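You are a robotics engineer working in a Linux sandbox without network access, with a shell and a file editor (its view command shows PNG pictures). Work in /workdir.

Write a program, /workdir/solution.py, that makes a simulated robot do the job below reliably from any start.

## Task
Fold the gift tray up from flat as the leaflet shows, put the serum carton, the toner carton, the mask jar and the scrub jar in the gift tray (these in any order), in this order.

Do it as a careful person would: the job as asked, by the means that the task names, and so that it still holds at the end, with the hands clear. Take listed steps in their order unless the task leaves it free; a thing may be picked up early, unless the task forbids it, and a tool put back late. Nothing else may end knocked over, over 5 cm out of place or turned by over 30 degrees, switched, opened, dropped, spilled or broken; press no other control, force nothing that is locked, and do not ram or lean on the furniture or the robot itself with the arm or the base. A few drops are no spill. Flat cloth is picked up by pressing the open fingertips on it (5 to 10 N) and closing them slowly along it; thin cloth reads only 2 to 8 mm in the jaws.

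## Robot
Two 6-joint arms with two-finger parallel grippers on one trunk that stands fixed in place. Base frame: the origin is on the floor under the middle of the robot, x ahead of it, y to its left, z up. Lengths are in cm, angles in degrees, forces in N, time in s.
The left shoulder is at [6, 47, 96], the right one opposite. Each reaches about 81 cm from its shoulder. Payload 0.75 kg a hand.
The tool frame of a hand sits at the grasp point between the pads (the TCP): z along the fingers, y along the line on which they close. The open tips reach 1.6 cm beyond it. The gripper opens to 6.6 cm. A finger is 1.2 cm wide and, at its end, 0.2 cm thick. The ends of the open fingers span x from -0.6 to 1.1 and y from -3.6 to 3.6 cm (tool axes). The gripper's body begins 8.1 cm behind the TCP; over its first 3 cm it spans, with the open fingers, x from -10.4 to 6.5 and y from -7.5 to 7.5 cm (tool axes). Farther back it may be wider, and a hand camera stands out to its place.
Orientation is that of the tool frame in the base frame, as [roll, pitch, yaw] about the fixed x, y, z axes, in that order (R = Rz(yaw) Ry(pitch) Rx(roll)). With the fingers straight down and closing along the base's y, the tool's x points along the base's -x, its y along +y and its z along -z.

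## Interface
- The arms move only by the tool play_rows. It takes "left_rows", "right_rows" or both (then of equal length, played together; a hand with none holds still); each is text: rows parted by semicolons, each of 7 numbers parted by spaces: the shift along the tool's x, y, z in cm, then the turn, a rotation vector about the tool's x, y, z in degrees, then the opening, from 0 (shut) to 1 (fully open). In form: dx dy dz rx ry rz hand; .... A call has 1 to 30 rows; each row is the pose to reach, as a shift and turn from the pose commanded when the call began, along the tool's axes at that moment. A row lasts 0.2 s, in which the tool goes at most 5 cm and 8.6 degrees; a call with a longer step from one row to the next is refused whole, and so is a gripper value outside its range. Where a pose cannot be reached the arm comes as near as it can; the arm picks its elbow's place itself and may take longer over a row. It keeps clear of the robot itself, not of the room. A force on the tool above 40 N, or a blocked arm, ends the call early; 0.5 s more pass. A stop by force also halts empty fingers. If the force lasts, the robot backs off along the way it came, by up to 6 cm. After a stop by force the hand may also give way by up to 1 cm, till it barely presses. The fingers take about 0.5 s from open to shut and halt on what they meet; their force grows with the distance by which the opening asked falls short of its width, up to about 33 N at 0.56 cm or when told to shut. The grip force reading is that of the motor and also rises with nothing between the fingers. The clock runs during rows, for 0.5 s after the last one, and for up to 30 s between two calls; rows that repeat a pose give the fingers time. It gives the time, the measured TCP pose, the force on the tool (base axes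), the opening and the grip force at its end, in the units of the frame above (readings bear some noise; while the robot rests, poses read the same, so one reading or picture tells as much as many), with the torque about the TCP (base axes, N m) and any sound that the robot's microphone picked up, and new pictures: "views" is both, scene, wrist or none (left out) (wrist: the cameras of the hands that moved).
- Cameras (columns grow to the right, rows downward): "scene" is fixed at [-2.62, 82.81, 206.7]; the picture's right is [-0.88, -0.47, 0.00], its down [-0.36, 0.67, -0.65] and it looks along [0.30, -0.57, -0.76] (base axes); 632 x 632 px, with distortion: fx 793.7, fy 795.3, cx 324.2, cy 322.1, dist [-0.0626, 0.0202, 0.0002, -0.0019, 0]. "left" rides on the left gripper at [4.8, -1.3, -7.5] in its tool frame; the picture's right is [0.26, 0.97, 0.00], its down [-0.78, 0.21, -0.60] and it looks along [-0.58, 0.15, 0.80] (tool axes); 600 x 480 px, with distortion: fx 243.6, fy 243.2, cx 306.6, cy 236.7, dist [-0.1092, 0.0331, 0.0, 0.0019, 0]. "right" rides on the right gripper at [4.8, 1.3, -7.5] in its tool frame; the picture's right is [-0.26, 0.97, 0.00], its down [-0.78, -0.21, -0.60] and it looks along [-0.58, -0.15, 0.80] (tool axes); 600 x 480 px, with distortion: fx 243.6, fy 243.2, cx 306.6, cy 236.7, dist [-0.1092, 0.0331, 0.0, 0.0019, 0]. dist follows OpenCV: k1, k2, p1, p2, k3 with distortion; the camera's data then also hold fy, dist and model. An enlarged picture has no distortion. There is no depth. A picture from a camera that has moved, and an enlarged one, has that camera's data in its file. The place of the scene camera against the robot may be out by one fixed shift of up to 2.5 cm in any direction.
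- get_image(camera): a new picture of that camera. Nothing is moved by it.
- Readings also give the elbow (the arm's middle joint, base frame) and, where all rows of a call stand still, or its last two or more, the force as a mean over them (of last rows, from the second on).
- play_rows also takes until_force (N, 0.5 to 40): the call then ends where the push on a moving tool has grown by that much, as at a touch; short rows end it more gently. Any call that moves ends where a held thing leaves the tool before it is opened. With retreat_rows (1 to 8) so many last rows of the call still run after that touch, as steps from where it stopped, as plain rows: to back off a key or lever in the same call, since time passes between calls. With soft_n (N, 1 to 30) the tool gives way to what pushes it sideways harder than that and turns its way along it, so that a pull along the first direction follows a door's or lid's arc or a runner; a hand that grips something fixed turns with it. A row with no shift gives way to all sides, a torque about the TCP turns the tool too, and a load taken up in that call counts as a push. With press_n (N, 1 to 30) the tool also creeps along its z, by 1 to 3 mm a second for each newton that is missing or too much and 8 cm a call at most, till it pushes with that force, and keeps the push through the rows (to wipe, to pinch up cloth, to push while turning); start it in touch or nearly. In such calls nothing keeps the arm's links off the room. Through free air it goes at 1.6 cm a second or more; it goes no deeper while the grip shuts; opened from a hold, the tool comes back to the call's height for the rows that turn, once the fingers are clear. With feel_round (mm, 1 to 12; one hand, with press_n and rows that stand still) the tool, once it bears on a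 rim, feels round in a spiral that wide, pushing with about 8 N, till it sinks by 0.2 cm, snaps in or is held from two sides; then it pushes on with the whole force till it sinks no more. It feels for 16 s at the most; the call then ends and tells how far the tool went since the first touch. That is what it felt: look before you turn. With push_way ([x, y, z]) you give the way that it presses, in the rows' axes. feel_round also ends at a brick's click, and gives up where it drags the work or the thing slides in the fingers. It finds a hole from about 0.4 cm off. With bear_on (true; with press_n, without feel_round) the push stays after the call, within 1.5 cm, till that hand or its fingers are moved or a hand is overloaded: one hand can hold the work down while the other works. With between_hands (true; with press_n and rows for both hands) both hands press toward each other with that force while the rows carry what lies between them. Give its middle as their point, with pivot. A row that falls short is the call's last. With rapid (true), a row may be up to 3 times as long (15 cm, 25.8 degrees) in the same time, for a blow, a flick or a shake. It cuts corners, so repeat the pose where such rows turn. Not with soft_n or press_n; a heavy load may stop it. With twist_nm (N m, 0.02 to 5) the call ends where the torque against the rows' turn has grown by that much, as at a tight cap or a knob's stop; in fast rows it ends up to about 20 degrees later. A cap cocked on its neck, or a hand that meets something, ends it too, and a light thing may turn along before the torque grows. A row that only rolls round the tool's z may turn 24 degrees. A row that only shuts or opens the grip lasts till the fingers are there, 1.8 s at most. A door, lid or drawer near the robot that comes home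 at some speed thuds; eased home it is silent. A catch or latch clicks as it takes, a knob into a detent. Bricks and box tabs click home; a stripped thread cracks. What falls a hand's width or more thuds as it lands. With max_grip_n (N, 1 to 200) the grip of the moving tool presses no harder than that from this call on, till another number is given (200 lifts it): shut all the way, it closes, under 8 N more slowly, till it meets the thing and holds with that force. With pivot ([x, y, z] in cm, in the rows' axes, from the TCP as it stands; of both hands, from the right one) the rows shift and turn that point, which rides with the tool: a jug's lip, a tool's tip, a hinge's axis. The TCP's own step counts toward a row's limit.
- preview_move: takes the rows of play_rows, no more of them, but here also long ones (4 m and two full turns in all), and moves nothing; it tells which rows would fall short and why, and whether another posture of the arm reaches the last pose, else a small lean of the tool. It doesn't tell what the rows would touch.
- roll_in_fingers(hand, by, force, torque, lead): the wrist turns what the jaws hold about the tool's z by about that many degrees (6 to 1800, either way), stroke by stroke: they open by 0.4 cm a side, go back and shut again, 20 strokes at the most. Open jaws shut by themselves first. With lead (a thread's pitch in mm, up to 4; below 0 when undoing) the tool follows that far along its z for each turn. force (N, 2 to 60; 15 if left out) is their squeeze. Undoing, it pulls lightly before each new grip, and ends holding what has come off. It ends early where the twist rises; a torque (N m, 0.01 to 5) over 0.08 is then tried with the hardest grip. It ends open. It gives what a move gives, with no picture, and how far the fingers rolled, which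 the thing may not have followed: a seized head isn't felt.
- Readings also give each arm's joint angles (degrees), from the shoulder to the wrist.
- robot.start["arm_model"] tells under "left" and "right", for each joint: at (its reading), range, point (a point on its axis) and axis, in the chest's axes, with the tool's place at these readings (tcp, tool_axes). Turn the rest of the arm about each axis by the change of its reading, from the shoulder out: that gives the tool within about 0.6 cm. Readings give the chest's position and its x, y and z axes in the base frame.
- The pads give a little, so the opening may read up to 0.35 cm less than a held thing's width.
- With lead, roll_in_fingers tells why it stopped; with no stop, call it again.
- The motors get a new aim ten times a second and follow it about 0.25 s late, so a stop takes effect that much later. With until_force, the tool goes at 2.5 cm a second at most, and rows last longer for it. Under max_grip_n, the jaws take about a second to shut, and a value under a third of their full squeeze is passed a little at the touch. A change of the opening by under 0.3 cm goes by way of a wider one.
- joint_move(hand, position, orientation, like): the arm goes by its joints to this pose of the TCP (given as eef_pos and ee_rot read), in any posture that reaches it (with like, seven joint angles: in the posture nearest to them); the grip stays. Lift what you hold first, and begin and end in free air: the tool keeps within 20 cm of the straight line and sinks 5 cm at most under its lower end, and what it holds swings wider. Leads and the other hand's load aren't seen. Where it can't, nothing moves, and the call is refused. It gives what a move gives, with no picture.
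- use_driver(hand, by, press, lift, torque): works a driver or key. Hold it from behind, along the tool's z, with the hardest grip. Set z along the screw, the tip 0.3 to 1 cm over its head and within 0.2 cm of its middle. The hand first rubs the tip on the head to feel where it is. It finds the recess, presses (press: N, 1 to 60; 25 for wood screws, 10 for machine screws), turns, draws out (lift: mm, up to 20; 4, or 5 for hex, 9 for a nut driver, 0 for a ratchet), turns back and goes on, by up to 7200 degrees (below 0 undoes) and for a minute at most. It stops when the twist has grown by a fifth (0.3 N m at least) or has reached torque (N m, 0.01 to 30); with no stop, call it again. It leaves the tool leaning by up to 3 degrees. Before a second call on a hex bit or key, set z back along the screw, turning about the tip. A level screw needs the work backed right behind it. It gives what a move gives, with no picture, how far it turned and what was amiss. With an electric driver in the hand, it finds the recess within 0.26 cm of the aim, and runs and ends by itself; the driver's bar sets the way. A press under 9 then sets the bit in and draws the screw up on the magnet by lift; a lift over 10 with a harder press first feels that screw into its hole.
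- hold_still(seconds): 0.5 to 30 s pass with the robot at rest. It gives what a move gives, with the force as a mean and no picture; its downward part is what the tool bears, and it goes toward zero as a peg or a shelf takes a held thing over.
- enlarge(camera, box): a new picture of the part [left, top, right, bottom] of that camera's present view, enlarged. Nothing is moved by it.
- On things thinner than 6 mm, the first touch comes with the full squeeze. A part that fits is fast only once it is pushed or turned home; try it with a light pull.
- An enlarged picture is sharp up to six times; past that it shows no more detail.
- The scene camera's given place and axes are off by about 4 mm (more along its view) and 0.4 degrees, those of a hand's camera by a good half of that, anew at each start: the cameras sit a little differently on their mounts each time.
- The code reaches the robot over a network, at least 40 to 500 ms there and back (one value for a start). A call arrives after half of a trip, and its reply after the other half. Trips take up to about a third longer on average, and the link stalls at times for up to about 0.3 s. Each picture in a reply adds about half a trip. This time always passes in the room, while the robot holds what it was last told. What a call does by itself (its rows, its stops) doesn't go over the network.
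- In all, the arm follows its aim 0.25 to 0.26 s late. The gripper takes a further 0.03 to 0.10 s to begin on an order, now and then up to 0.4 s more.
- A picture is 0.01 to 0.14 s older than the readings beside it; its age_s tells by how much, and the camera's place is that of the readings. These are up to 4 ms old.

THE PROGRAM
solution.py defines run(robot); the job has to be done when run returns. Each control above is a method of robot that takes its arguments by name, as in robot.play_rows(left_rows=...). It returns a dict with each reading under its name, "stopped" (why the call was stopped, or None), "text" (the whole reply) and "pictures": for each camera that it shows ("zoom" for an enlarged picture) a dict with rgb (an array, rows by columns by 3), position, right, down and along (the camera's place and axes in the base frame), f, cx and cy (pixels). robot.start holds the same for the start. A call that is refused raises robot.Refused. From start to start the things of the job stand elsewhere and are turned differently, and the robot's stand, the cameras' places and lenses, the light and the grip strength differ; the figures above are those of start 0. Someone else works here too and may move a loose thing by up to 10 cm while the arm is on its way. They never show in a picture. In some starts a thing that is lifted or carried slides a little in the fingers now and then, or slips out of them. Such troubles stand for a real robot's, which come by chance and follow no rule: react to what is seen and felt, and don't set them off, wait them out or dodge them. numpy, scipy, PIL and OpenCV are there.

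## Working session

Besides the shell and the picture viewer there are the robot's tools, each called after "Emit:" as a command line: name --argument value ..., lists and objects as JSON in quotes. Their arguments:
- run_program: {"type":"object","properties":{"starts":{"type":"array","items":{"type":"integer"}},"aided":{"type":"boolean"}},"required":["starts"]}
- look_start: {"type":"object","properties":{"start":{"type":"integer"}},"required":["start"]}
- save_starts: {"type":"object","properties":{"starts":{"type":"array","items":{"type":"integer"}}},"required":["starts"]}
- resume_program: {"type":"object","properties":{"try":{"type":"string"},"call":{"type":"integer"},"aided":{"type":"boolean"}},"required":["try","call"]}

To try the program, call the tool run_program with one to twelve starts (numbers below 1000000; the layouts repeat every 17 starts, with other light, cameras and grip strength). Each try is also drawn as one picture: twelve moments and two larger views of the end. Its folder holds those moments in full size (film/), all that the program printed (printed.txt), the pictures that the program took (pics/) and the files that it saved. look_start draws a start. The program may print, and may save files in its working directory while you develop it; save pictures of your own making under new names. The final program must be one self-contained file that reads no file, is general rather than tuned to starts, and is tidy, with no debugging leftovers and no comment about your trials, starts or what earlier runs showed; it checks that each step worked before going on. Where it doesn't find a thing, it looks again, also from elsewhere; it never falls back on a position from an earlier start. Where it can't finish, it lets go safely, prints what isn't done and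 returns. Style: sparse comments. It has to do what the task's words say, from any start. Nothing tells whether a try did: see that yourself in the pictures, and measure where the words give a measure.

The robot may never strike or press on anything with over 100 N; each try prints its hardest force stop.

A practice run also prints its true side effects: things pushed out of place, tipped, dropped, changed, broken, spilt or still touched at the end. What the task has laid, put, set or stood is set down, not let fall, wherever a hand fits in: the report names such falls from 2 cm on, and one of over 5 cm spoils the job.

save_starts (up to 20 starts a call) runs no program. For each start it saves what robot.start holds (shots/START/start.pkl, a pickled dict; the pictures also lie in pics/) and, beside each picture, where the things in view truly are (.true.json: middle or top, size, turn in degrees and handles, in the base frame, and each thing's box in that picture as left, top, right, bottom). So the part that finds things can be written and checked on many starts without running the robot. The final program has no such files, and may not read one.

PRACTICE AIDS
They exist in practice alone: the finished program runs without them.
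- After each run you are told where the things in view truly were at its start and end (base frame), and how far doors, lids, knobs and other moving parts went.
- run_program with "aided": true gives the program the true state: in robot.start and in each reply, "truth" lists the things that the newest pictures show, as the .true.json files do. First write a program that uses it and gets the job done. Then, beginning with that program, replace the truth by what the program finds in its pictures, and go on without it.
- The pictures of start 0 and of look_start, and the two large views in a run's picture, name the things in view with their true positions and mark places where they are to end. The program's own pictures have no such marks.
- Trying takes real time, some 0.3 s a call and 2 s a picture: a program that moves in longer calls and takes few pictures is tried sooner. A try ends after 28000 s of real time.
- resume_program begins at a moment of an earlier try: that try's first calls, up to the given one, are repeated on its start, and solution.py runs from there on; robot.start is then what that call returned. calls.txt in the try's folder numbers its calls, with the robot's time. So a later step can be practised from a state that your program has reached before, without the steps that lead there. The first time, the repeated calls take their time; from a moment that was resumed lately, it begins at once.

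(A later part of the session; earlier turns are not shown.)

```bash
cd /workdir; cat src/a_kin.py src/b_model.py
```

```text
"""Folds the gift tray up from its flat blank and packs the two cartons and the two jars into it."""
import re
from collections import Counter
from functools import partial

import cv2
import numpy as np
from scipy.spatial import cKDTree
from scipy.spatial.transform import Rotation as Rot

LEFT, RIGHT, SCENE = 1, -1, 0
FRONT, BACK = -1, 1
SIDES = {LEFT: 'left', RIGHT: 'right'}
JOINTS = [0, 1, 3, 4, 5, 6]
STIFFNESS = np.array([70, 265, 227, 10, 37, 10.0])  # N m per radian
OPEN = 6.6
DOWN = np.diag([-1.0, 1.0, -1.0])
UP = np.array([0, 0, 1.0])


class Trouble(Exception):
    """A move could not be made as planned; the step may be tried again."""


class GiveUp(Exception):
    """The job cannot be finished."""


def sin(degrees):
    return np.sin(np.radians(degrees))


def cos(degrees):
    return np.cos(np.radians(degrees))


def turn(axis, degrees):
    x, y, z = axis
    K = np.array([[0, -z, y], [z, 0, -x], [-y, x, 0]])
    return np.eye(3) + sin(degrees) * K + (1 - cos(degrees)) * K @ K


def Rx(degrees):
    return turn((1, 0, 0), degrees)


def Ry(degrees):
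    return turn((0, 1, 0), degrees)


def Rz(degrees):
    return turn((0, 0, 1), degrees)


def rotvec(R):
    return np.degrees(cv2.Rodrigues(R)[0].ravel())


def rotation(vector):
    return cv2.Rodrigues(np.radians(np.asarray(vector, float)))[0]


def grid(*ranges):
    return np.stack(np.meshgrid(*ranges), axis=-1).reshape(-1, len(ranges))


# ---------------------------------------------------------------- arms

class Arm:
    def __init__(self, model, chest):
        self.at = np.array(model['at'])[JOINTS]
        self.range = np.array(model['range'])[JOINTS]
        self.axis = np.array(model['axis'])[JOINTS]
        self.axis /= np.linalg.norm(self.axis, axis=1)[:, None]
        self.point = np.array(model['point'])[JOINTS] + chest
        self.tcp = np.array(model['tcp']) + chest
        self.tool = Rot.from_matrix(np.array(model['tool_axes']).T).as_matrix()

    def chain(self, q):
        R, t, axes, points = np.eye(3), np.zeros(3), [], []
        for axis, point, change in zip(self.axis, self.point, q - self.at):
            axis, point = R @ axis, R @ point + t
            axes.append(axis)
            points.append(point)
            Q = rotation(axis * change)
            R, t = Q @ R, Q @ (t - point) + point
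        return R @ self.tcp + t, R @ self.tool, np.array(axes), np.array(points)

    def pose(self, q):
        return self.chain(q)[:2]

    def spans(self, way):
        """Whether the wrist is within reach and the hand clear of the robot's stand."""
        return np.linalg.norm(way.p - 20 * way.R[:, 2] - self.point[1]) < 59.3 and min(way.p[0], way.p[0] - 15 * way.R[0, 2]) > 24

    def solve(self, p, R, q):
        """Joint angles for a pose, near q; None where they are out of range or the wrist is nearly straight."""
        for _ in range(40):
            x, M, axes, points = self.chain(q)
            error = np.r_[p - x, 20 * np.radians(rotvec(R @ M.T))]
            if np.abs(error).max() < 0.003:
                inside = (q > self.range[:, 0] + 2).all() and (q < self.range[:, 1] - 2).all()
                return q if inside and q[4] > 8 else None
            J = np.vstack([np.cross(axes, x - points).T, 20 * axes.T])
            step = np.degrees(np.linalg.solve(J.T @ J + 0.05 * np.eye(6), J.T @ error))
            q = q + step * min(1, 25 / np.abs(step).max())
        return None

    def aim(self, q, way, wrench):
        """The pose to command so that the soft joints, moving this way under this load, come to q."""
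        x, _, axes, points = self.chain(q)
        lever = np.einsum('ij,ij->i', np.cross(x - points, -UP), axes) / 50
        load = 0.35 * lever[1] + 0.65 * np.cross(points[4] - points[1], -UP) @ axes[1] / 50
        sag = np.array([0, 0.1 - 1.28 * load, -0.5, 0.04 - 1.2 * lever[3], -1.2 * lever[4], 0])
        friction = np.array([0.22, 0.75 * load, 0.42, 0.12, 0.1, 0.22])
        torque = (np.cross(axes, x - points) @ wrench[:3] + axes @ wrench[3:]) / 100
        return self.pose(q + sag + friction * way + np.degrees(torque / STIFFNESS))


class Way:
    """A waypoint: the TCP's pose, the opening in cm, and a push to exert at a point beside the TCP."""

    def __init__(self, p, R, gap, push=(0, 0, 0), lever=(0, 0, 0), rows=1):
        self.p, self.R, self.gap, self.rows = np.array(p, float), R, gap, rows
        self.wrench = np.r_[push, np.cross(lever, push)]


def tip_offset(R, finger, gap):
    """From the TCP to the lowest corner of a fingertip; finger is its side on the tool's y."""
    return R @ [0.25, finger * gap / 2, 1.6] - UP * (0.7 * abs(R[2, 0]) + 0.1 * abs(R[2, 1]))


def tip(point, R, gap=0, finger=0, push=(0, 0, 0), rows=1):
    offset = tip_offset(R, finger, gap)
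    return Way(point - offset, R, gap, push, offset, rows)


BODY = np.vstack([np.reshape(np.meshgrid(*[np.linspace(a, b, int((b - a) / 1.8) + 2) for a, b in zip(low, high)]), (3, -1)).T
                  for low, high in (((-3, -7.5, -11), (3, 7.5, -8.1)), ((-10.6, -2.7, -15), (-3, 2.7, -8.1)),
                                    ((3, -2.2, -10), (6.6, 2.2, -6.6)), ((-3.5, -3.5, -22), (3.5, 3.5, -11)))])
FINGER = np.array([(x, y, 1.6 - back) for back in np.arange(0, 9.8, 0.8)
                   for x in (-0.6 - 0.3 * back, 0.25, 1.1 + 0.15 * back) for y in (0, 0.2 + 0.23 * back)])


def hand_points(p, R, gap):
    """Points on the surface of a hand: fingers, rail, cameras and motor."""
    finger = FINGER + [0, gap / 2, 0]
    return p + np.vstack([BODY, finger, finger * [1, -1, 1]]) @ R.T


class Hand:
    def __init__(self, side, start):
        self.name = SIDES[side]
        self.arm = Arm(start['arm_model'][self.name], np.array(start['chest position']))
        self.offset, self.skew = np.zeros(3), np.eye(3)  # how the readings differ from the fingers' true pose
        self.clicks = 0
        self.read(start)
        self.gap = min(OPEN, self.width)
        self.rest()

    def read(self, reply):
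        self.p = np.array(reply[self.name + '_eef_pos'], float)
        self.R = self.skew @ Rot.from_euler('xyz', reply[self.name + '_ee_rot'], degrees=True).as_matrix()
        self.q = np.array(reply[self.name + '_joint angles'])[JOINTS]
        self.force = np.array(reply[self.name + '_contact_force'], float)
        self.width = reply[self.name + '_width']

    def rest(self, command=None):
        self.goal, self.way, self.wrench = self.q, np.zeros(6), np.zeros(6)
        self.command = command or self.arm.aim(self.q, self.way, self.wrench)

    def pose(self, q):
        p, R = self.arm.pose(q)
        return p - self.offset, self.skew @ R

    def solve(self, p, R, near=None):
        q = self.arm.solve(p + self.offset, self.skew.T @ R, self.arm.at if near is None else near)
        if q is None:
            raise Trouble(f'the {self.name} hand cannot reach {np.round(p, 1)}')
        return q

    def tip(self, finger=0):
        return self.p - self.offset + tip_offset(self.R, finger, self.width)

    def laden(self):
        return self.gap == 0 and self.width > 2.8

    def reaches(self, ways):
        q = self.arm.at
        for way in ways:
            q = self.arm.solve(way.p + self.offset, self.skew.T @ way.R, q)
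            if q is None or q[4] < 13:
                return False
        return True

    def plan(self, ways, step):
        """Joint angles, opening and wrench for each row on straight lines through the waypoints."""
        p, R = self.pose(self.goal)
        q, gap, wrench, path = self.goal, self.gap, self.wrench, []
        for way in ways:
            shift, spin = way.p - p, rotvec(R.T @ way.R)
            rows = int(np.ceil(max(np.linalg.norm(shift) / step, np.linalg.norm(spin) / 7, way.rows,
                                   np.linalg.norm((way.wrench - wrench)[:3]) / 5)))
            for f in np.arange(1, rows + 1) / rows:
                q = self.solve(p + shift * f, R @ rotation(spin * f), q)
                path.append((q, gap + (way.gap - gap) * f, wrench + (way.wrench - wrench) * f))
            p, R, gap, wrench = way.p, way.R, way.gap, way.wrench
        return path

    def commands(self, path):
        out = []
        for q, gap, self.wrench in path:
            self.way = np.clip(self.way + (q - self.goal) / 0.08, -1, 1)
            self.goal = q
            out.append((*self.arm.aim(q, self.way, self.wrench), gap))
        return out

    def spaced(self, commands):
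        """The commands with more put between those that lie farther apart than a row may go."""
        (p0, R0), out = self.command, []
        for p, R, gap in commands:
            spin = rotvec(R0.T @ R)
            parts = int(max(np.linalg.norm(p - p0) / 4.8, np.linalg.norm(spin) / 8.3)) + 1
            out += [(p0 + (p - p0) * f, R0 @ rotation(spin * f), gap) for f in np.arange(1, parts + 1) / parts]
            p0, R0 = p, R
        return out

    def rows(self, commands):
        """The opening goes in twentieths, since a smaller change would make the jaws open wider first."""
        p0, R0 = self.command
        rows = [[*(R0.T @ (p - p0)), *rotvec(R0.T @ R), np.clip(round(20 * gap / OPEN) / 20, 0, 1)] for p, R, gap in commands]
        self.command, self.gap = commands[-1][:2], commands[-1][2]
        return ';'.join(' '.join(f'{x:.3f}' for x in row) for row in rows)


class Rig:
    def __init__(self, robot):
        self.robot = robot
        self.hands = {side: Hand(side, robot.start) for side in SIDES}
        self.adrift = True  # whether the commanded poses are only roughly known

    def call(self, control, **arguments):
        try:
            reply = getattr(self.robot, control)(**arguments)
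        except self.robot.Refused as refusal:
            raise Trouble(str(refusal))
        if 'left_eef_pos' in reply:
            for hand in self.hands.values():
                hand.read(reply)
        return reply

    def jump(self, side, way):
        hand = self.hands[side]
        q = hand.solve(way.p, way.R)
        p, R = hand.arm.pose(q)
        self.call('joint_move', hand=hand.name, position=p.tolist(), like=np.insert(q, 2, 0).tolist(),
                  orientation=Rot.from_matrix(R).as_euler('xyz', degrees=True).tolist())
        hand.rest((p, R))

    def move(self, ways, step=3.5, carrying=False, **options):
        """Moves the hands, given as {side: waypoints}, together."""
        paths = {self.hands[side]: self.hands[side].plan(some, step) for side, some in ways.items()}
        commands = {hand: hand.commands(path) for hand, path in paths.items()}
        while any(commands.values()):
            commands = {hand: hand.spaced(some or [(*hand.command, hand.gap)]) for hand, some in commands.items()}
            count = min(30, max(map(len, commands.values())))
            rows = {hand.name + '_rows': hand.rows((some + some[-1:] * count)[:count]) for hand, some in commands.items()}
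            reply = self.call('play_rows', **rows, **options)
            stopped = reply['stopped']
            for hand in paths:
                hand.clicks += ''.join(re.findall('heard:.*', reply['text'])).count('click')
            self.adrift |= bool(stopped) or 'out of reach' in reply['text']
            if stopped:
                row = re.search(r'row (\d+)', stopped)
                if carrying or not row or 'left the tool' not in stopped:
                    for hand in self.hands.values():
                        hand.rest()
                    raise Trouble(stopped)
                # Card that springs out of the jaws ends the call and takes the push off both hands.
                count = int(row[1])
                for hand in self.hands.values():
                    some = commands.get(hand, [(*hand.command, hand.gap)])
                    commands[hand] = some + some[-1:] * max(0, count + 1 - len(some))
                    hand.command = hand.arm.aim(hand.q, np.zeros(6), np.zeros(6))
            commands = {hand: some[count:] for hand, some in commands.items()}



# ---------------------------------------------------------------- the things

HALF_WIDTH, HALF_LENGTH, WALL, CARD = 7.15, 12.55, 5.0, 0.3
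BOARD = (36, 72, 0.8)
CARTON, JAR = (10, 3.5, 3.5), (4.3, 4.3, 4)
WALLS = [('wall', wall) for wall in (FRONT, BACK)]
EARS = [('ear', side, wall) for side in (RIGHT, LEFT) for wall in (FRONT, BACK)]
FLAPS = {side: [(part, side) for part in ('outer', 'top', 'inner')] for side in (RIGHT, LEFT)}
HINGES = WALLS + EARS + FLAPS[RIGHT] + FLAPS[LEFT]
CLOSED = (90, 88, 92)


def flap_shapes(side):
    """The shapes in which an end flap comes to rest, from closed to flat."""
    return [dict(zip(FLAPS[side], angles)) for angles in (CLOSED, (48, 48, 5), (52, 45, 72), (18, 0, 0), (0, 0, 0))]


def raised(wall):
    """A long wall as it stands after creasing, with its ears splayed out."""
    return {('wall', wall): 92, ('ear', LEFT, wall): -40, ('ear', RIGHT, wall): -40}


def strip(length, near, far, start=0):
    return np.array([(start, -near), (length, -far), (length, far), (start, near)])


TAB = np.array([(4.82, 2.4), (5.12, 2.6), (5.12, 4.95), (4.82, 5.15)])
PANELS = {'base': strip(HALF_WIDTH, HALF_LENGTH, HALF_LENGTH, -HALF_WIDTH), 'wall': strip(WALL, 12.3, 12.3),
          'ear': np.array([(0, 0.27), (6.2, 0.27), (6.6, 0.7), (6.6, 3.22), (4.15, 4.52), (0, 4.78)]),
          'outer': strip(5.15, 7.23, 7.23), 'top': strip(0.63, 6.83, 6.83),
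          'inner': np.vstack([(0, -6.82), (4.82, -6.55), TAB[::-1] * [1, -1], TAB, (4.82, 6.55), (0, 6.82)])}
SHAPES = [PANELS['base']] + [PANELS[hinge[0]] for hinge in HINGES]


class Tray:
    """The card: the place of its base on the board and the angle of each crease."""

    def __init__(self, origin, yaw, angle=None):
        self.origin, self.yaw, self.angle = np.array(origin, float), yaw, dict(angle or dict.fromkeys(HINGES, 0))
        self.axes = Rz(yaw)

    def vector(self):
        return np.array([*self.origin, self.yaw, *(self.angle[hinge] for hinge in HINGES)], float)

    @staticmethod
    def of(vector):
        return Tray(vector[:3], vector[3], zip(HINGES, vector[4:]))

    def bent(self, angle):
        return Tray(self.origin, self.yaw, {**self.angle, **angle})

    def frames(self):
        """For each panel its origin, the direction away from its crease and the direction along it."""
        u, v, z = self.axes.T
        middle = self.origin + z * CARD / 2
        frames = {'base': (middle, u, v)}
        for wall in FRONT, BACK:
            a, foot = self.angle['wall', wall], middle + wall * HALF_WIDTH * u
            up, inward = wall * cos(a) * u + sin(a) * z, cos(a) * z - wall * sin(a) * u
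            frames['wall', wall] = foot, up, v
            for side in SIDES:
                a = self.angle['ear', side, wall]
                frames['ear', side, wall] = foot + side * 12.3 * v, side * cos(a) * v + sin(a) * inward, up
        for side in SIDES:
            a, foot = 0, middle + side * HALF_LENGTH * v
            for hinge in FLAPS[side]:
                a += self.angle[hinge]
                frames[hinge] = foot, side * cos(a) * v + sin(a) * z, u
                foot = foot + PANELS[hinge[0]][1, 0] * frames[hinge][1]
        return np.array([frames[key] for key in ['base'] + HINGES])

    def place(self, panels, spots):
        """Spots on panels, given by their numbers, in the base frame."""
        frames = self.frames()[panels]
        return frames[..., 0, :] + spots[:, :1] * frames[..., 1, :] + spots[:, 1:] * frames[..., 2, :]

    def closed(self, side):
        """An end wall stays upright only while its tabs hold it."""
        return self.angle['outer', side] > 78

    def settled(self):
        """The tray with its creases within what the card allows."""
        tray = self.bent({hinge: np.clip(self.angle[hinge], -50 if hinge in EARS else 0, 98) for hinge in HINGES})
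        for side in filter(self.closed, SIDES):
            tray = tray.bent(dict(zip(FLAPS[side][1:], CLOSED[1:])))
        return tray

    def flap_edge(self, side):
        angles = np.cumsum([self.angle[hinge] for hinge in FLAPS[side]])
        lengths = np.array([5.15, 0.63, 4.82])
        return HALF_LENGTH + lengths @ cos(angles), CARD / 2 + lengths @ sin(angles)

    def holds(self, thing):
        if thing.centre is None or not (self.closed(LEFT) and self.closed(RIGHT)):
            return False
        return (abs((thing.outline() - self.origin) @ self.axes)[:, :2] < (HALF_WIDTH + 0.5, HALF_LENGTH)).all()

    def walls(self):
        boxes = [((sign * HALF_WIDTH, 0, 2.6), (0.4, 25, 5.2)) for sign in (-1, 1)]
        boxes += [((0, sign * 12.2, 2.7), (14.4, 1, 5.4)) for sign in (-1, 1)]
        return [Thing('wall', size, self.origin + self.axes @ centre, self.yaw) for centre, size in boxes]


class Thing:
    """A box or an upright cylinder."""

    def __init__(self, name, size, centre=None, yaw=0):
        self.name, self.size, self.centre, self.yaw = name, np.array(size, float), centre, yaw
        self.round, self.seen = 'jar' in name, False

    def moved(self, centre, yaw):
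        return Thing(self.name, self.size, centre, yaw)

    def distance(self, points):
        local = np.abs((points - self.centre) @ Rz(self.yaw))
        if self.round:
            local = np.c_[np.hypot(local[:, 0], local[:, 1]), np.zeros(len(local)), local[:, 2]]
        beyond = local - self.size / 2
        return np.linalg.norm(np.maximum(beyond, 0), axis=1) + np.minimum(beyond.max(axis=1), 0)

    def rim(self):
        """Spots round its middle and their outward normals, in its own axes."""
        if self.round:
            normals = np.array([(cos(a), sin(a), 0) for a in range(0, 360, 15)])
            return normals * self.size / 2, normals
        spots = [(x, y, 0) for x in np.linspace(-0.85, 0.85, 8) for y in (-1, 1)] + [(x, y, 0) for x in (-1, 1) for y in (-0.5, -0.2, 0.2, 0.5)]
        return spots * self.size / 2, np.trunc(spots)

    def outline(self):
        spots = self.rim()[0] if self.round else [(x, y, 0) for x in np.linspace(-1, 1, 7) for y in (-1, 1)] * self.size / 2
        return self.centre + spots @ Rz(self.yaw).T
```

```bash
cd /workdir; cat src/c_fold.py
```

```text
# ---------------------------------------------------------------- folding

class Folder:
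    """The folding moves. Places are in the tray's frame: u to the back, v to the left, z above the board."""

    def at(self, u, v, z):
        return self.tray.origin + self.tray.axes @ [u, v, z]

    def local(self, point):
        return self.tray.axes.T @ (point - self.tray.origin)

    def posture(self, side, lean, pitch=0, spin=90):
        """Leaning toward the hand's own side, pitched to the back; the jaws close along u (spin 90) or v (0)."""
        return self.tray.axes @ Rx(-side * lean) @ Ry(pitch) @ Rz(-side * spin) @ DOWN

    def tip(self, u, v, z, R, gap=0, finger=0, push=(0, 0, 0), rows=1):
        return tip(self.at(u, v, z), R, gap, finger, self.tray.axes @ push, rows)

    def go(self, side, ways, step=3.5, **options):
        self.rig.move({side: ways}, step, **options)

    def choose(self, side, make, options):
        """The first option whose waypoints the hand reaches clear of the goods, else the clearest it reaches."""
        best, best_room = None, -np.inf
        for option in options:
            ways = make(*option)
            if self.rig.hands[side].reaches(ways):
                room = self.room(ways)
                if room > best_room:
                    best, best_room = option, room
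                if room > 0.6:
                    break
        if best is None:
            raise Trouble(f'the {SIDES[side]} hand cannot reach its work')
        return best

    def touch(self, side, make, level, finger=0):
        """Lowers a fingertip along make(z, push) until it bears on something; returns the height found."""
        hand = self.rig.hands[side]
        for depth in np.arange(0.2, 2.3, 0.5):
            self.go(side, [make(level - depth, (0, 0, -3))], 0.7)
            if hand.force[2] > 7:
                break
        return self.local(hand.tip(finger))[2]

    def hold(self, side, u, v, lean, pitch=0, force=18, height=8, spin=90, aside=0):
        """Presses the card onto the board with shut fingers, which also tells how high they truly are."""
        def make(lean, pitch):
            R = self.posture(side, lean, pitch, spin)
            return [self.tip(u + aside, v, height, R), self.tip(u + aside, v, 2.5, R), self.tip(u, v, -1.6, R)]

        ways = make(*self.choose(side, make, [(lean + a, pitch - b) for a, b in ((0, 0), (0, 10), (5, 20), (8, 30))]))
        hand, R = self.rig.hands[side], ways[0].R
        self.go(side, ways[:2])
        found = self.touch(side, lambda z, push: self.tip(u, v, z, R, push=push), CARD)
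        hand.offset[2] = np.clip(hand.offset[2] + found - CARD, -1.2, 1.2)
        self.go(side, [self.tip(u, v, CARD + 0.3, R, push=(0, 0, -3)), self.tip(u, v, CARD - 0.1, R, push=(0, 0, -force), rows=2)])

    def let_go(self, side, height=8):
        hand = self.rig.hands[side]
        R = hand.pose(hand.goal)[1]
        u, v, z = self.local(hand.tip())
        self.go(side, [self.tip(u, v, z, R, hand.gap), self.tip(u, v, max(z, height), R, hand.gap)])

    def start_long_walls(self):
        """With the back wall held down, lifts the blank by its front edge, takes the front wall in the jaws
        and bends it as the base comes down, so that both long creases take a set."""
        holder = RIGHT if self.tray.origin[1] < 0 else LEFT
        side, v = -holder, np.clip(-self.tray.origin[1], -7, 7)
        self.hold(holder, HALF_WIDTH + 3.3, v + holder, 30, 0, spin=0, height=4)
        self.outcomes = [{('wall', FRONT): 42, ('wall', BACK): 20}]
        hand, v, edge, reach = self.rig.hands[side], v + 3 * side, -HALF_WIDTH - WALL, HALF_WIDTH * 2 + WALL

        def finger(u, z, push=(0, 0, 0), slope=8):
            # Against the flat card the lowest corner of the fingertip leads, or it would ride over the edge.
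            return self.tip(u, v, z, self.posture(side, 20, -slope, 122 if slope == 8 else 90), OPEN, -side, push)

        def arc(angle, force, below=0, slope=8):
            return finger(edge + reach * (1 - cos(angle)) + below * sin(slope), floor + reach * sin(angle) - below * cos(slope),
                          (force * cos(angle), 0, min(1.5, angle / 2 - 0.5) - force * sin(angle)), slope)

        def jaws(base, wall, gap, rows=1):
            u, z = HALF_WIDTH * (1 - 2 * cos(base)) - 2.2 * cos(wall), 0.15 + 2 * HALF_WIDTH * sin(base) + 2.2 * sin(wall)
            return self.tip(u, v, z, self.posture(side, 20, wall - 90), gap, rows=rows)

        if self.tray.angle['wall', FRONT] > 65:
            self.go(side, [self.tip(-HALF_WIDTH, v, 9, self.posture(side, 20), 4), jaws(0, 90, 4), jaws(0, 90, 0, 6)], 2)
            self.go(side, [jaws(base, 90 - base / 2.7, 0) for base in range(6, 55, 6)], 1)
        else:
            for force in 6, 8, 7:
                self.go(side, [finger(edge - 1.4, 9), finger(edge - 1.4, 2)])
                floor = self.touch(side, lambda z, push: finger(edge - 1.4, z, push), 0, -side)
                self.go(side, [finger(u, floor - 0.1, (push, 0, -1.5)) for u, push in
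                               ((edge - 1, 0), (edge + 0.2, force / 2), (edge + 0.2, force))], 0.7)
                edge = np.clip(self.local(hand.tip(-side))[0], edge - 0.4, edge + 1)
                self.go(side, [arc(a, force) for a in (0, 1, 2, 3, 4.5, 6, 8, 10)], 1)
                if hand.force[0] > -3.5:
                    continue
                self.go(side, [arc(a, force) for a in range(14, 39, 4)], 1.2)
                self.go(side, [arc(a, 3) for a in range(38, 20, -4)] + [finger(edge - 1.2, 4.5), finger(edge - 1, floor + 0.25, slope=15)], 1.6)
                self.go(side, [arc(9, 4, 2.8, 15)] + [arc(a, 4, 2.8, np.interp(a, [10, 40], [15, 20])) for a in range(14, 55, 4)], 0.9)
                self.go(side, [jaws(54, 70, 0, 6), jaws(54, 70, 0, 4)])
                if hand.width > 0.12:
                    break
            else:
                raise Trouble('the front edge of the blank does not come up')
        self.go(side, [jaws(b, w, 0) for b, w in ((50, 80), (42, 92), (32, 104), (20, 115))], 1)
        self.go(side, [jaws(22, 90, 0), jaws(24, 72, 0), jaws(24, 72, 4, 4)], 1)
        self.go(side, [self.tip(-8.5, v, 14, self.posture(side, 20, -15), 4)])
        self.let_go(holder, 6)
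        self.sprung = Counter({FRONT: 2, BACK: 2})

    def plow(self, side, wall, v, angle, lean, slope=15):
        """Carries the raised edge of a long wall up on the pad of the outer finger and pushes the wall over."""
        hand, finger = self.rig.hands[side], wall * side
        R = self.posture(side, lean, wall * slope)

        def way(u, z, push=(0, 0)):
            return self.tip(wall * u, v, z, R, OPEN, finger, (-wall * push[0], 0, push[1]))

        start = max(0.15, WALL * sin(angle) - 1.5)
        ways = []
        for a in np.arange(angle, 90 - slope, 6):
            below = min(1.5, WALL * sin(a) - start + 0.15, 0.8 + (a - angle) / 40 + start)
            z = 0.15 + WALL * sin(a) - below
            lift = 0 if a == angle else np.interp(a, [10, 50], [4, 0])
            ways.append(way(HALF_WIDTH + WALL * cos(a) - below * np.tan(np.radians(slope)), z, (np.interp(a, [12, 30], [7, 4]), lift)))
        for a in range(85, 116, 10):
            ways.append(way(HALF_WIDTH + 3.6 * cos(a) + 0.15, 0.15 + 3.6 * sin(a), (4 * sin(a), 4 * cos(a))))
        return ways, [way(7.5, 3.8), way(11.8, 3.8), way(11.8, 7)]

    def crease(self, side, wall, v):
        """Presses a half raised long wall nearly flat onto the base, so that it stands upright when let go."""
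        def make(lean, pitch):
            R = self.posture(side, lean, wall * pitch)

            def on(a, force, rows=1):
                return self.tip(wall * (HALF_WIDTH + 4.2 * cos(a) + 0.2 * sin(a)), v, 0.15 + 4.2 * sin(a) - 0.2 * cos(a), R,
                                push=(-wall * force * sin(a), 0, force * cos(a)), rows=rows)

            return ([self.tip(wall * 12.8, v, 7, R), self.tip(wall * 12.8, v, 2, R)] + [on(a, 4) for a in range(40, 141, 10)]
                    + [on(150, 12), on(157, 22), on(157, 22, 20)] + [on(a, 0) for a in (140, 120, 100, 80)] + [self.tip(wall * 9, v, 8, R)])

        ways = make(*self.choose(side, make, [(27, 12), (22, 12), (28, 5), (35, 0)]))
        self.go(side, ways[:2])
        self.go(side, ways[2:-5], 1)
        self.go(side, ways[-5:], 1.6)

    def lies_flat(self, wall):
        """A low wall looks much the same at any angle, so it counts as raised for two tries after its crease was started."""
        return self.tray.angle['wall', wall] < 30 and self.sprung[wall] <= 0

    def fold_wall(self, wall):
        if self.lies_flat(wall):
            return self.start_long_walls()
        self.sprung[wall] -= 1
        angle = 15 if wall == BACK else max(15, self.tray.angle['wall', wall])
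        self.outcomes = [raised(wall), {('wall', wall): 55}]
        side = wall * (RIGHT if self.tray.origin[1] < 0 else LEFT)
        edge = HALF_WIDTH + WALL * cos(angle)

        def make(v, lean):
            ways, back = self.plow(side, wall, v, angle, lean)
            down = [self.tip(wall * (edge + 1.7), v, z, ways[0].R, OPEN, wall * side) for z in (7, 2.5, 0.2)]
            return down + ways + back

        v, lean = self.choose(side, make, [(side * v, lean) for v in (6, 9, 3, 0, 11, -3) for lean in (20, 30)])
        ways = make(v, lean)
        self.hold(-side, -1.5 * wall, v - 8 * side, 30, -5 * wall)
        if angle < 38:
            self.go(side, ways[:2])
            self.go(side, ways[2:4], 0.8)
            self.go(side, ways[4:-3], 0.8)
            self.go(side, ways[-3:])
        self.crease(side, wall, v)
        self.let_go(-side)

    def fold_ear(self, side, wall):
        """Sweeps an ear round its crease with the inner finger and pinches it against its wall."""
        def make(lean, pitch):
            R, slant = self.posture(side, lean, pitch), np.tan(np.radians(pitch))

            def sweep(u, v, gap, z=1.6, more=0):
                return self.tip(wall * u + slant * (z - 3), side * v, z, self.posture(side, lean + more, pitch), gap, -wall * side)

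            def pinch(gap, rows):
                return self.tip(wall * HALF_WIDTH + slant * 1.8, side * 8, 1.8, R, gap, rows=rows)

            return [sweep(10.3, 9.5, 0, 7), sweep(10.3, 9.5, 0),
                    sweep(10.7, 13.5, 0), sweep(9.7, 15.5, 0), sweep(7.2, 16.3, 2), sweep(4.7, 15.5, 5),
                    sweep(3.2, 13.1, 6.2), sweep(3.1, 11, 6.1), sweep(3.6, 9, 5), sweep(4.4, 8, 3.8),
                    pinch(2.4, 1), pinch(2, 2), pinch(2, 1),
                    sweep(4.4, 8, 3.7), sweep(3.2, 7, 5, 2, 3), sweep(3, 5.5, 5.5, 4, 7), sweep(3.4, 7, 6, 7.5, 7), sweep(3.4, 12, 6, 10)]

        self.outcomes = [{('ear', side, wall): 90}]
        ways = make(*self.choose(side, make, [(20, 0), (25, -5), (30, -10), (35, -15), (35, -25)]))
        self.go(side, ways[:1])
        self.hold(-side, wall * 6.1, -side * 7.7, 20, force=13, height=9, aside=-wall * 1.5)
        self.go(side, ways[1:2])
        self.go(side, ways[2:6], 1)
        self.go(side, ways[6:10], 1)
        self.go(side, ways[10:13], 1)
        self.go(side, ways[13:], 1.2)
        self.let_go(-side, 9)

    def end_way(self, side, v, z, lean, gap, finger, push=(0, 0), rows=1, pitch=0):
        """A fingertip over the tray's middle line, with the jaws closing along it; push is inward and upward."""
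        return self.tip(0, side * v, z, self.posture(side, lean, pitch, 0), gap, finger * side, (0, -side * push[0], push[1]), rows)

    def start_flap(self, side):
        """Takes an ear in the jaws and tips the tray over that end, so that the board bends the flap."""
        def make(wall, lean):
            pivot = self.at(0, side * HALF_LENGTH, 0)
            grip = self.tip(wall * 4.3, side * 12.35, 1.8, self.posture(side, lean, 0, 0))

            def tipped(angle, force=5, rows=1):
                Q = self.tray.axes @ Rx(-side * angle) @ self.tray.axes.T
                return Way(pivot + Q @ (grip.p - pivot), Q @ grip.R, 0, -force * UP, rows=rows)

            return ([Way(grip.p + z * UP, grip.R, 4) for z in (6, 0)] + [tipped(0, 0, 5)]
                    + [tipped(a) for a in np.linspace(4, 48 - lean, 12)] + [tipped(48 - lean, rows=5)]
                    + [tipped(a, 3) for a in np.linspace(48 - lean, 0, 10)] + [Way(grip.p, grip.R, 2, rows=4), Way(grip.p + 8 * UP, grip.R, 2)])

        ways = make(*self.choose(side, make, [(FRONT, 0), (BACK, 0), (FRONT, 5)]))
        self.rig.move({side: ways[:1], -side: [self.tip(0, -side * 28, 20, self.posture(-side, 15))]})
        self.go(side, ways[1:3], 2)
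        self.go(side, ways[3:16])
        self.go(side, ways[16:-2])
        self.go(side, ways[-2:])

    def square_wall(self, side, wall):
        """Nudges a long wall upright."""
        def make(lean, pitch):
            R = self.posture(side, lean, wall * pitch)
            return [self.tip(wall * u, side * 8, z, R, push=(-wall * force, 0, 0)) for u, z, force in
                    ((10, 6.5, 0), (10, 4, 0), (7.4, 4, 2), (7.4, 4, 2), (10, 4, 0), (10, 6.5, 0))]

        ways = make(*self.choose(side, make, [(20, 15), (25, 8), (30, 0), (35, -10)]))
        self.go(side, ways[:2])
        self.go(side, ways[2:4], 0.7)
        self.go(side, ways[4:], 2)

    def raise_flap(self, side):
        """Carries the flap's edge up on the pad of the outer finger and bends the flap over the ears."""
        def way(v, z, lean=30, push=(0, 0), rows=1):
            return self.end_way(side, v, z, lean, OPEN, 1, push, rows)

        def over(a, force, rows=1):
            return way(HALF_LENGTH - 1.65 * sin(a) + 0.15 * cos(a), 5.3 + 1.65 * cos(a) + 0.15 * sin(a), 30, (force * cos(a) + 1, -force * sin(a)), rows)

        def on(a):
            r = np.interp(a, [0, 10, 25, 60], [reach, reach - 0.5, min(reach - 0.8, 8.6), 7])
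            squeeze = np.interp(a, [0, 30, 50], [3, 2, 0])
            return way(HALF_LENGTH + r * cos(a) + 0.2 * sin(a), 0.15 + r * sin(a), 30,
                       (squeeze * cos(a) + 1.5 * sin(a), 1.5 * cos(a) - squeeze * sin(a)))

        v, z = self.tray.flap_edge(side)
        reach = v - z * np.tan(np.radians(30)) - HALF_LENGTH
        self.go(side, [way(max(v, 22) + 1.2, 12), way(max(v, 22) + 1.2, 2)])
        self.go(side, [way(max(v, 22) + 1.2, 0.1), way(HALF_LENGTH + reach, 0.1, 30, (3, 0))], 0.7)
        self.go(side, [on(a) for a in range(3, 31, 3)], 0.6)
        self.go(side, [on(a) for a in range(35, 86, 5)], 0.8)
        self.go(side, [over(a, 6) for a in range(0, 106, 15)] + [over(105, 6, 6)], 0.4)
        self.go(side, [way(11, 6.3), way(12.5, 7.8), way(16, 8), way(20, 9), way(21, 12)], 1.2)

    def roll_over(self, side):
        """Turns the inner panel down between the jaws and works its two tabs into their slots."""
        def inner(v, z, lean, gap, push=(0, 0), rows=1):
            return self.end_way(side, v, z, lean, gap, -1, push, rows, pitch)

        def straddle(v, z, lean, push, rows=1, squeeze=0):
            gap = (12.7 - v) / cos(lean) if lean > 0 else (12.7 - v) * cos(lean) + (5.3 - z) * sin(lean)
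            return inner(v, z, lean, max(0, gap - squeeze), push, rows)

        def outer(a, force):
            return self.end_way(side, HALF_LENGTH + 4 * cos(a) + 0.15, 0.15 + 4 * sin(a), 38, OPEN, 1, (force * sin(a), force * cos(a)))

        def height():
            return self.local(hand.tip(-side))[2]

        hand = self.rig.hands[side]
        pitch, = self.choose(side, lambda pitch: [self.end_way(side, 8.5, z, -4, 3.6, -1, pitch=pitch) for z in (0.3, 9)],
                             [(0,), (-6,), (-12,), (-18,)])
        if self.tray.angle['top', side] + self.tray.angle['inner', side] < 80:
            start = max(self.tray.flap_edge(side)[0], HALF_LENGTH + WALL * cos(self.tray.angle['outer', side]), 16.2) + 1.8
            self.go(side, [inner(start, 13, 22, 3), inner(start, 5.8, 22, 3)])
            self.go(side, [inner(16, 6, 22, 5), inner(12.7, 6.9, 22, OPEN, (1, 0))], 1)
            self.go(side, [inner(11, 6.8, 22, OPEN, (1, -1)), inner(9.6, 6.3, 22, OPEN, (1, -1)), inner(8.8, 5.7, 22, OPEN, (1, -1))], 0.6)
        else:
            self.go(side, [self.end_way(side, v, z, 38, OPEN, 1) for v, z in ((20, 11), (20, 5), (18, 2.5))])
            self.go(side, [outer(a, 3) for a in range(35, 91, 11)], 0.6)
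        self.go(side, [straddle(8.7, 5.4, 22, (3, -3), 3), straddle(8.7, 4.5, 16, (3, -3)), straddle(8.9, 3.7, 8, (3, -3)),
                       straddle(9.2, 2.8, 2, (3, -3)), straddle(9.7, 2.2, 0, (3, -3))], 0.4)
        miss = side * self.local(hand.tip(side))[1] - 12.85
        self.tray = Tray(self.at(0, side * np.clip(miss, -0.8, 0.8), 0), self.tray.yaw, self.tray.angle)
        for v, z in (10.05, 1.2), (10.05, 0.9), (9.75, 0.7):
            # Squeezed too high up, the tabs dig into the base; too far past its edge, the panel buckles upward.
            self.go(side, [straddle(v, height(), -2, (2, 0), 2), straddle(v, z, -2, (2, -3), 2)], 0.4)
            z = height()
            self.go(side, [straddle(v, z, -2, (2, 0), 2), straddle(10.7, z - 0.1, -2, (1, 0), 2, 0.3),
                           straddle(11.3, z - 0.15, -2, (1, 0), 2, 0.4), straddle(11.8, z - 0.15, -2, (1, 0), 3, 0.7)], 0.4)
            if hand.width < 1.8:
                break
        for grip, force in (9, 15), (9, 17), (13, 20):
            if hand.width > 1.8 or hand.clicks >= 2:
                break
            self.go(side, [inner(11.75, height(), -1, 1, rows=3), inner(11.75, 1.7, 0, 1, rows=3)])
            self.go(side, [inner(12.25, 1.7, 0, 0, rows=7)], max_grip_n=grip)
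            self.go(side, [inner(12.25, 0.5, 0, 0, (0, -force), 6)])
        z = max(0.8, height())
        self.go(side, [inner(11.6, z, 0, max(1.3, hand.width), rows=3), inner(8.6, z + 0.2, 0, OPEN, rows=4), inner(8.6, 9, 0, OPEN)], max_grip_n=200)

    def seat_tabs(self, side):
        """Presses on the top of a closed end wall, which drives its tabs home."""
        def make(pitch, v=11.7):
            R = self.posture(side, -4, pitch)
            return [self.tip(0, side * v, z, R, push=(0, 0, -force)) for z, force in ((9, 0), (6.5, 0), (5.2, 3), (5.2, 15), (9, 0))]

        pitch, = self.choose(side, make, [(0,), (-8,), (-16,), (-24,)])
        for v in 11.7, 12.4, 11:
            ways = make(pitch, v)
            self.go(side, ways[:2])
            self.go(side, ways[2:4], 0.5)
            borne = self.local(self.rig.hands[side].tip())[2] > 4.7
            self.go(side, ways[4:])
            if borne:
                return self.seated.add(side)

    def pull(self, distance):
        """Draws the blank toward the robot, and square to it, by the back edges of its two flaps."""
        def way(side, u, z, push=0):
            return self.tip(u, side * 21, z, self.posture(side, 20, -12, 75), push=(0, 0, -push))

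        self.rig.move({side: [way(side, 8.4, 8), way(side, 8.4, 2)] for side in SIDES})
        floor = {side: self.touch(side, lambda z, push: way(side, 8.4, z, 3), 0) for side in SIDES}
        skew = 21 * sin(self.tray.yaw)
        self.rig.move({side: [way(side, 6.8, floor[side], 3), way(side, 6.8 - distance + side * skew, floor[side], 3)] for side in SIDES}, 0.8)
        self.rig.move({side: [way(side, 7.8 - distance + side * skew, z) for z in (0.5, 8)] for side in SIDES})
        self.tray = Tray(self.at(-distance, 0, 0), 0)
        self.calibrate()

    def drag(self, home):
        """Takes a long wall in the jaws and slides the tray back to where it is worked on."""
        side, Q = LEFT if self.tray.origin[1] > 0 else RIGHT, home.axes @ self.tray.axes.T

        def make(wall, lean):
            grip = self.tip(wall * HALF_WIDTH, 0, 2, self.posture(side, lean))
            there = home.origin + Q @ (grip.p - self.tray.origin)
            return [Way(grip.p + 7 * UP, grip.R, 4), Way(grip.p, grip.R, 4), Way(grip.p, grip.R, 0, rows=6),
                    Way(there, Q @ grip.R, 0, rows=6), Way(there, Q @ grip.R, 3, rows=4), Way(there + 7 * UP, Q @ grip.R, 3)]

        walls = (FRONT, BACK) if self.tray.origin[0] > home.origin[0] else (BACK, FRONT)
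        ways = make(*self.choose(side, make, [(wall, lean) for wall in walls for lean in (10, 20, 30)]))
        self.stand_by(-side)
        self.go(side, ways[:1])
        self.go(side, ways[1:], 1)
        self.tray = Tray(home.origin, home.yaw, self.tray.angle)

    def square_walls(self, side):
        """Leaves the other hand holding the tray down."""
        self.rig.move({-side: [self.tip(0, -side * 12, 13, self.posture(-side, 15, 0, 0))],
                       side: [self.tip(0, side * 14, 13, self.posture(side, 20))]})
        self.hold(-side, 0, -side * 5, 20, spin=0, height=9)
        for wall in FRONT, BACK:
            self.square_wall(side, wall)

    def fold_end(self, side):
        """Gives a flat end flap its first bend, or rolls a bent one over the ears and into its slots."""
        outer, top, _ = (self.tray.angle[hinge] for hinge in FLAPS[side])
        self.seated.discard(side)
        if not self.tray.closed(side):
            self.rig.hands[side].clicks = 0
        if outer < 6:
            if not self.tray.closed(-side):
                self.square_walls(side)
                self.let_go(-side, 9)
                self.let_go(side, 9)
                self.look()
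            self.outcomes = flap_shapes(side)[3:]
            return self.start_flap(side)
        self.outcomes = flap_shapes(side)
        self.square_walls(side)
        if outer + top < 65:
            self.raise_flap(side)
            self.peek(side)
            if self.tray.angle['outer', side] + self.tray.angle['top', side] < 65:
                raise Trouble(f'the {SIDES[side]} flap did not come up')
        self.roll_over(side)
        self.let_go(-side, 9)
```

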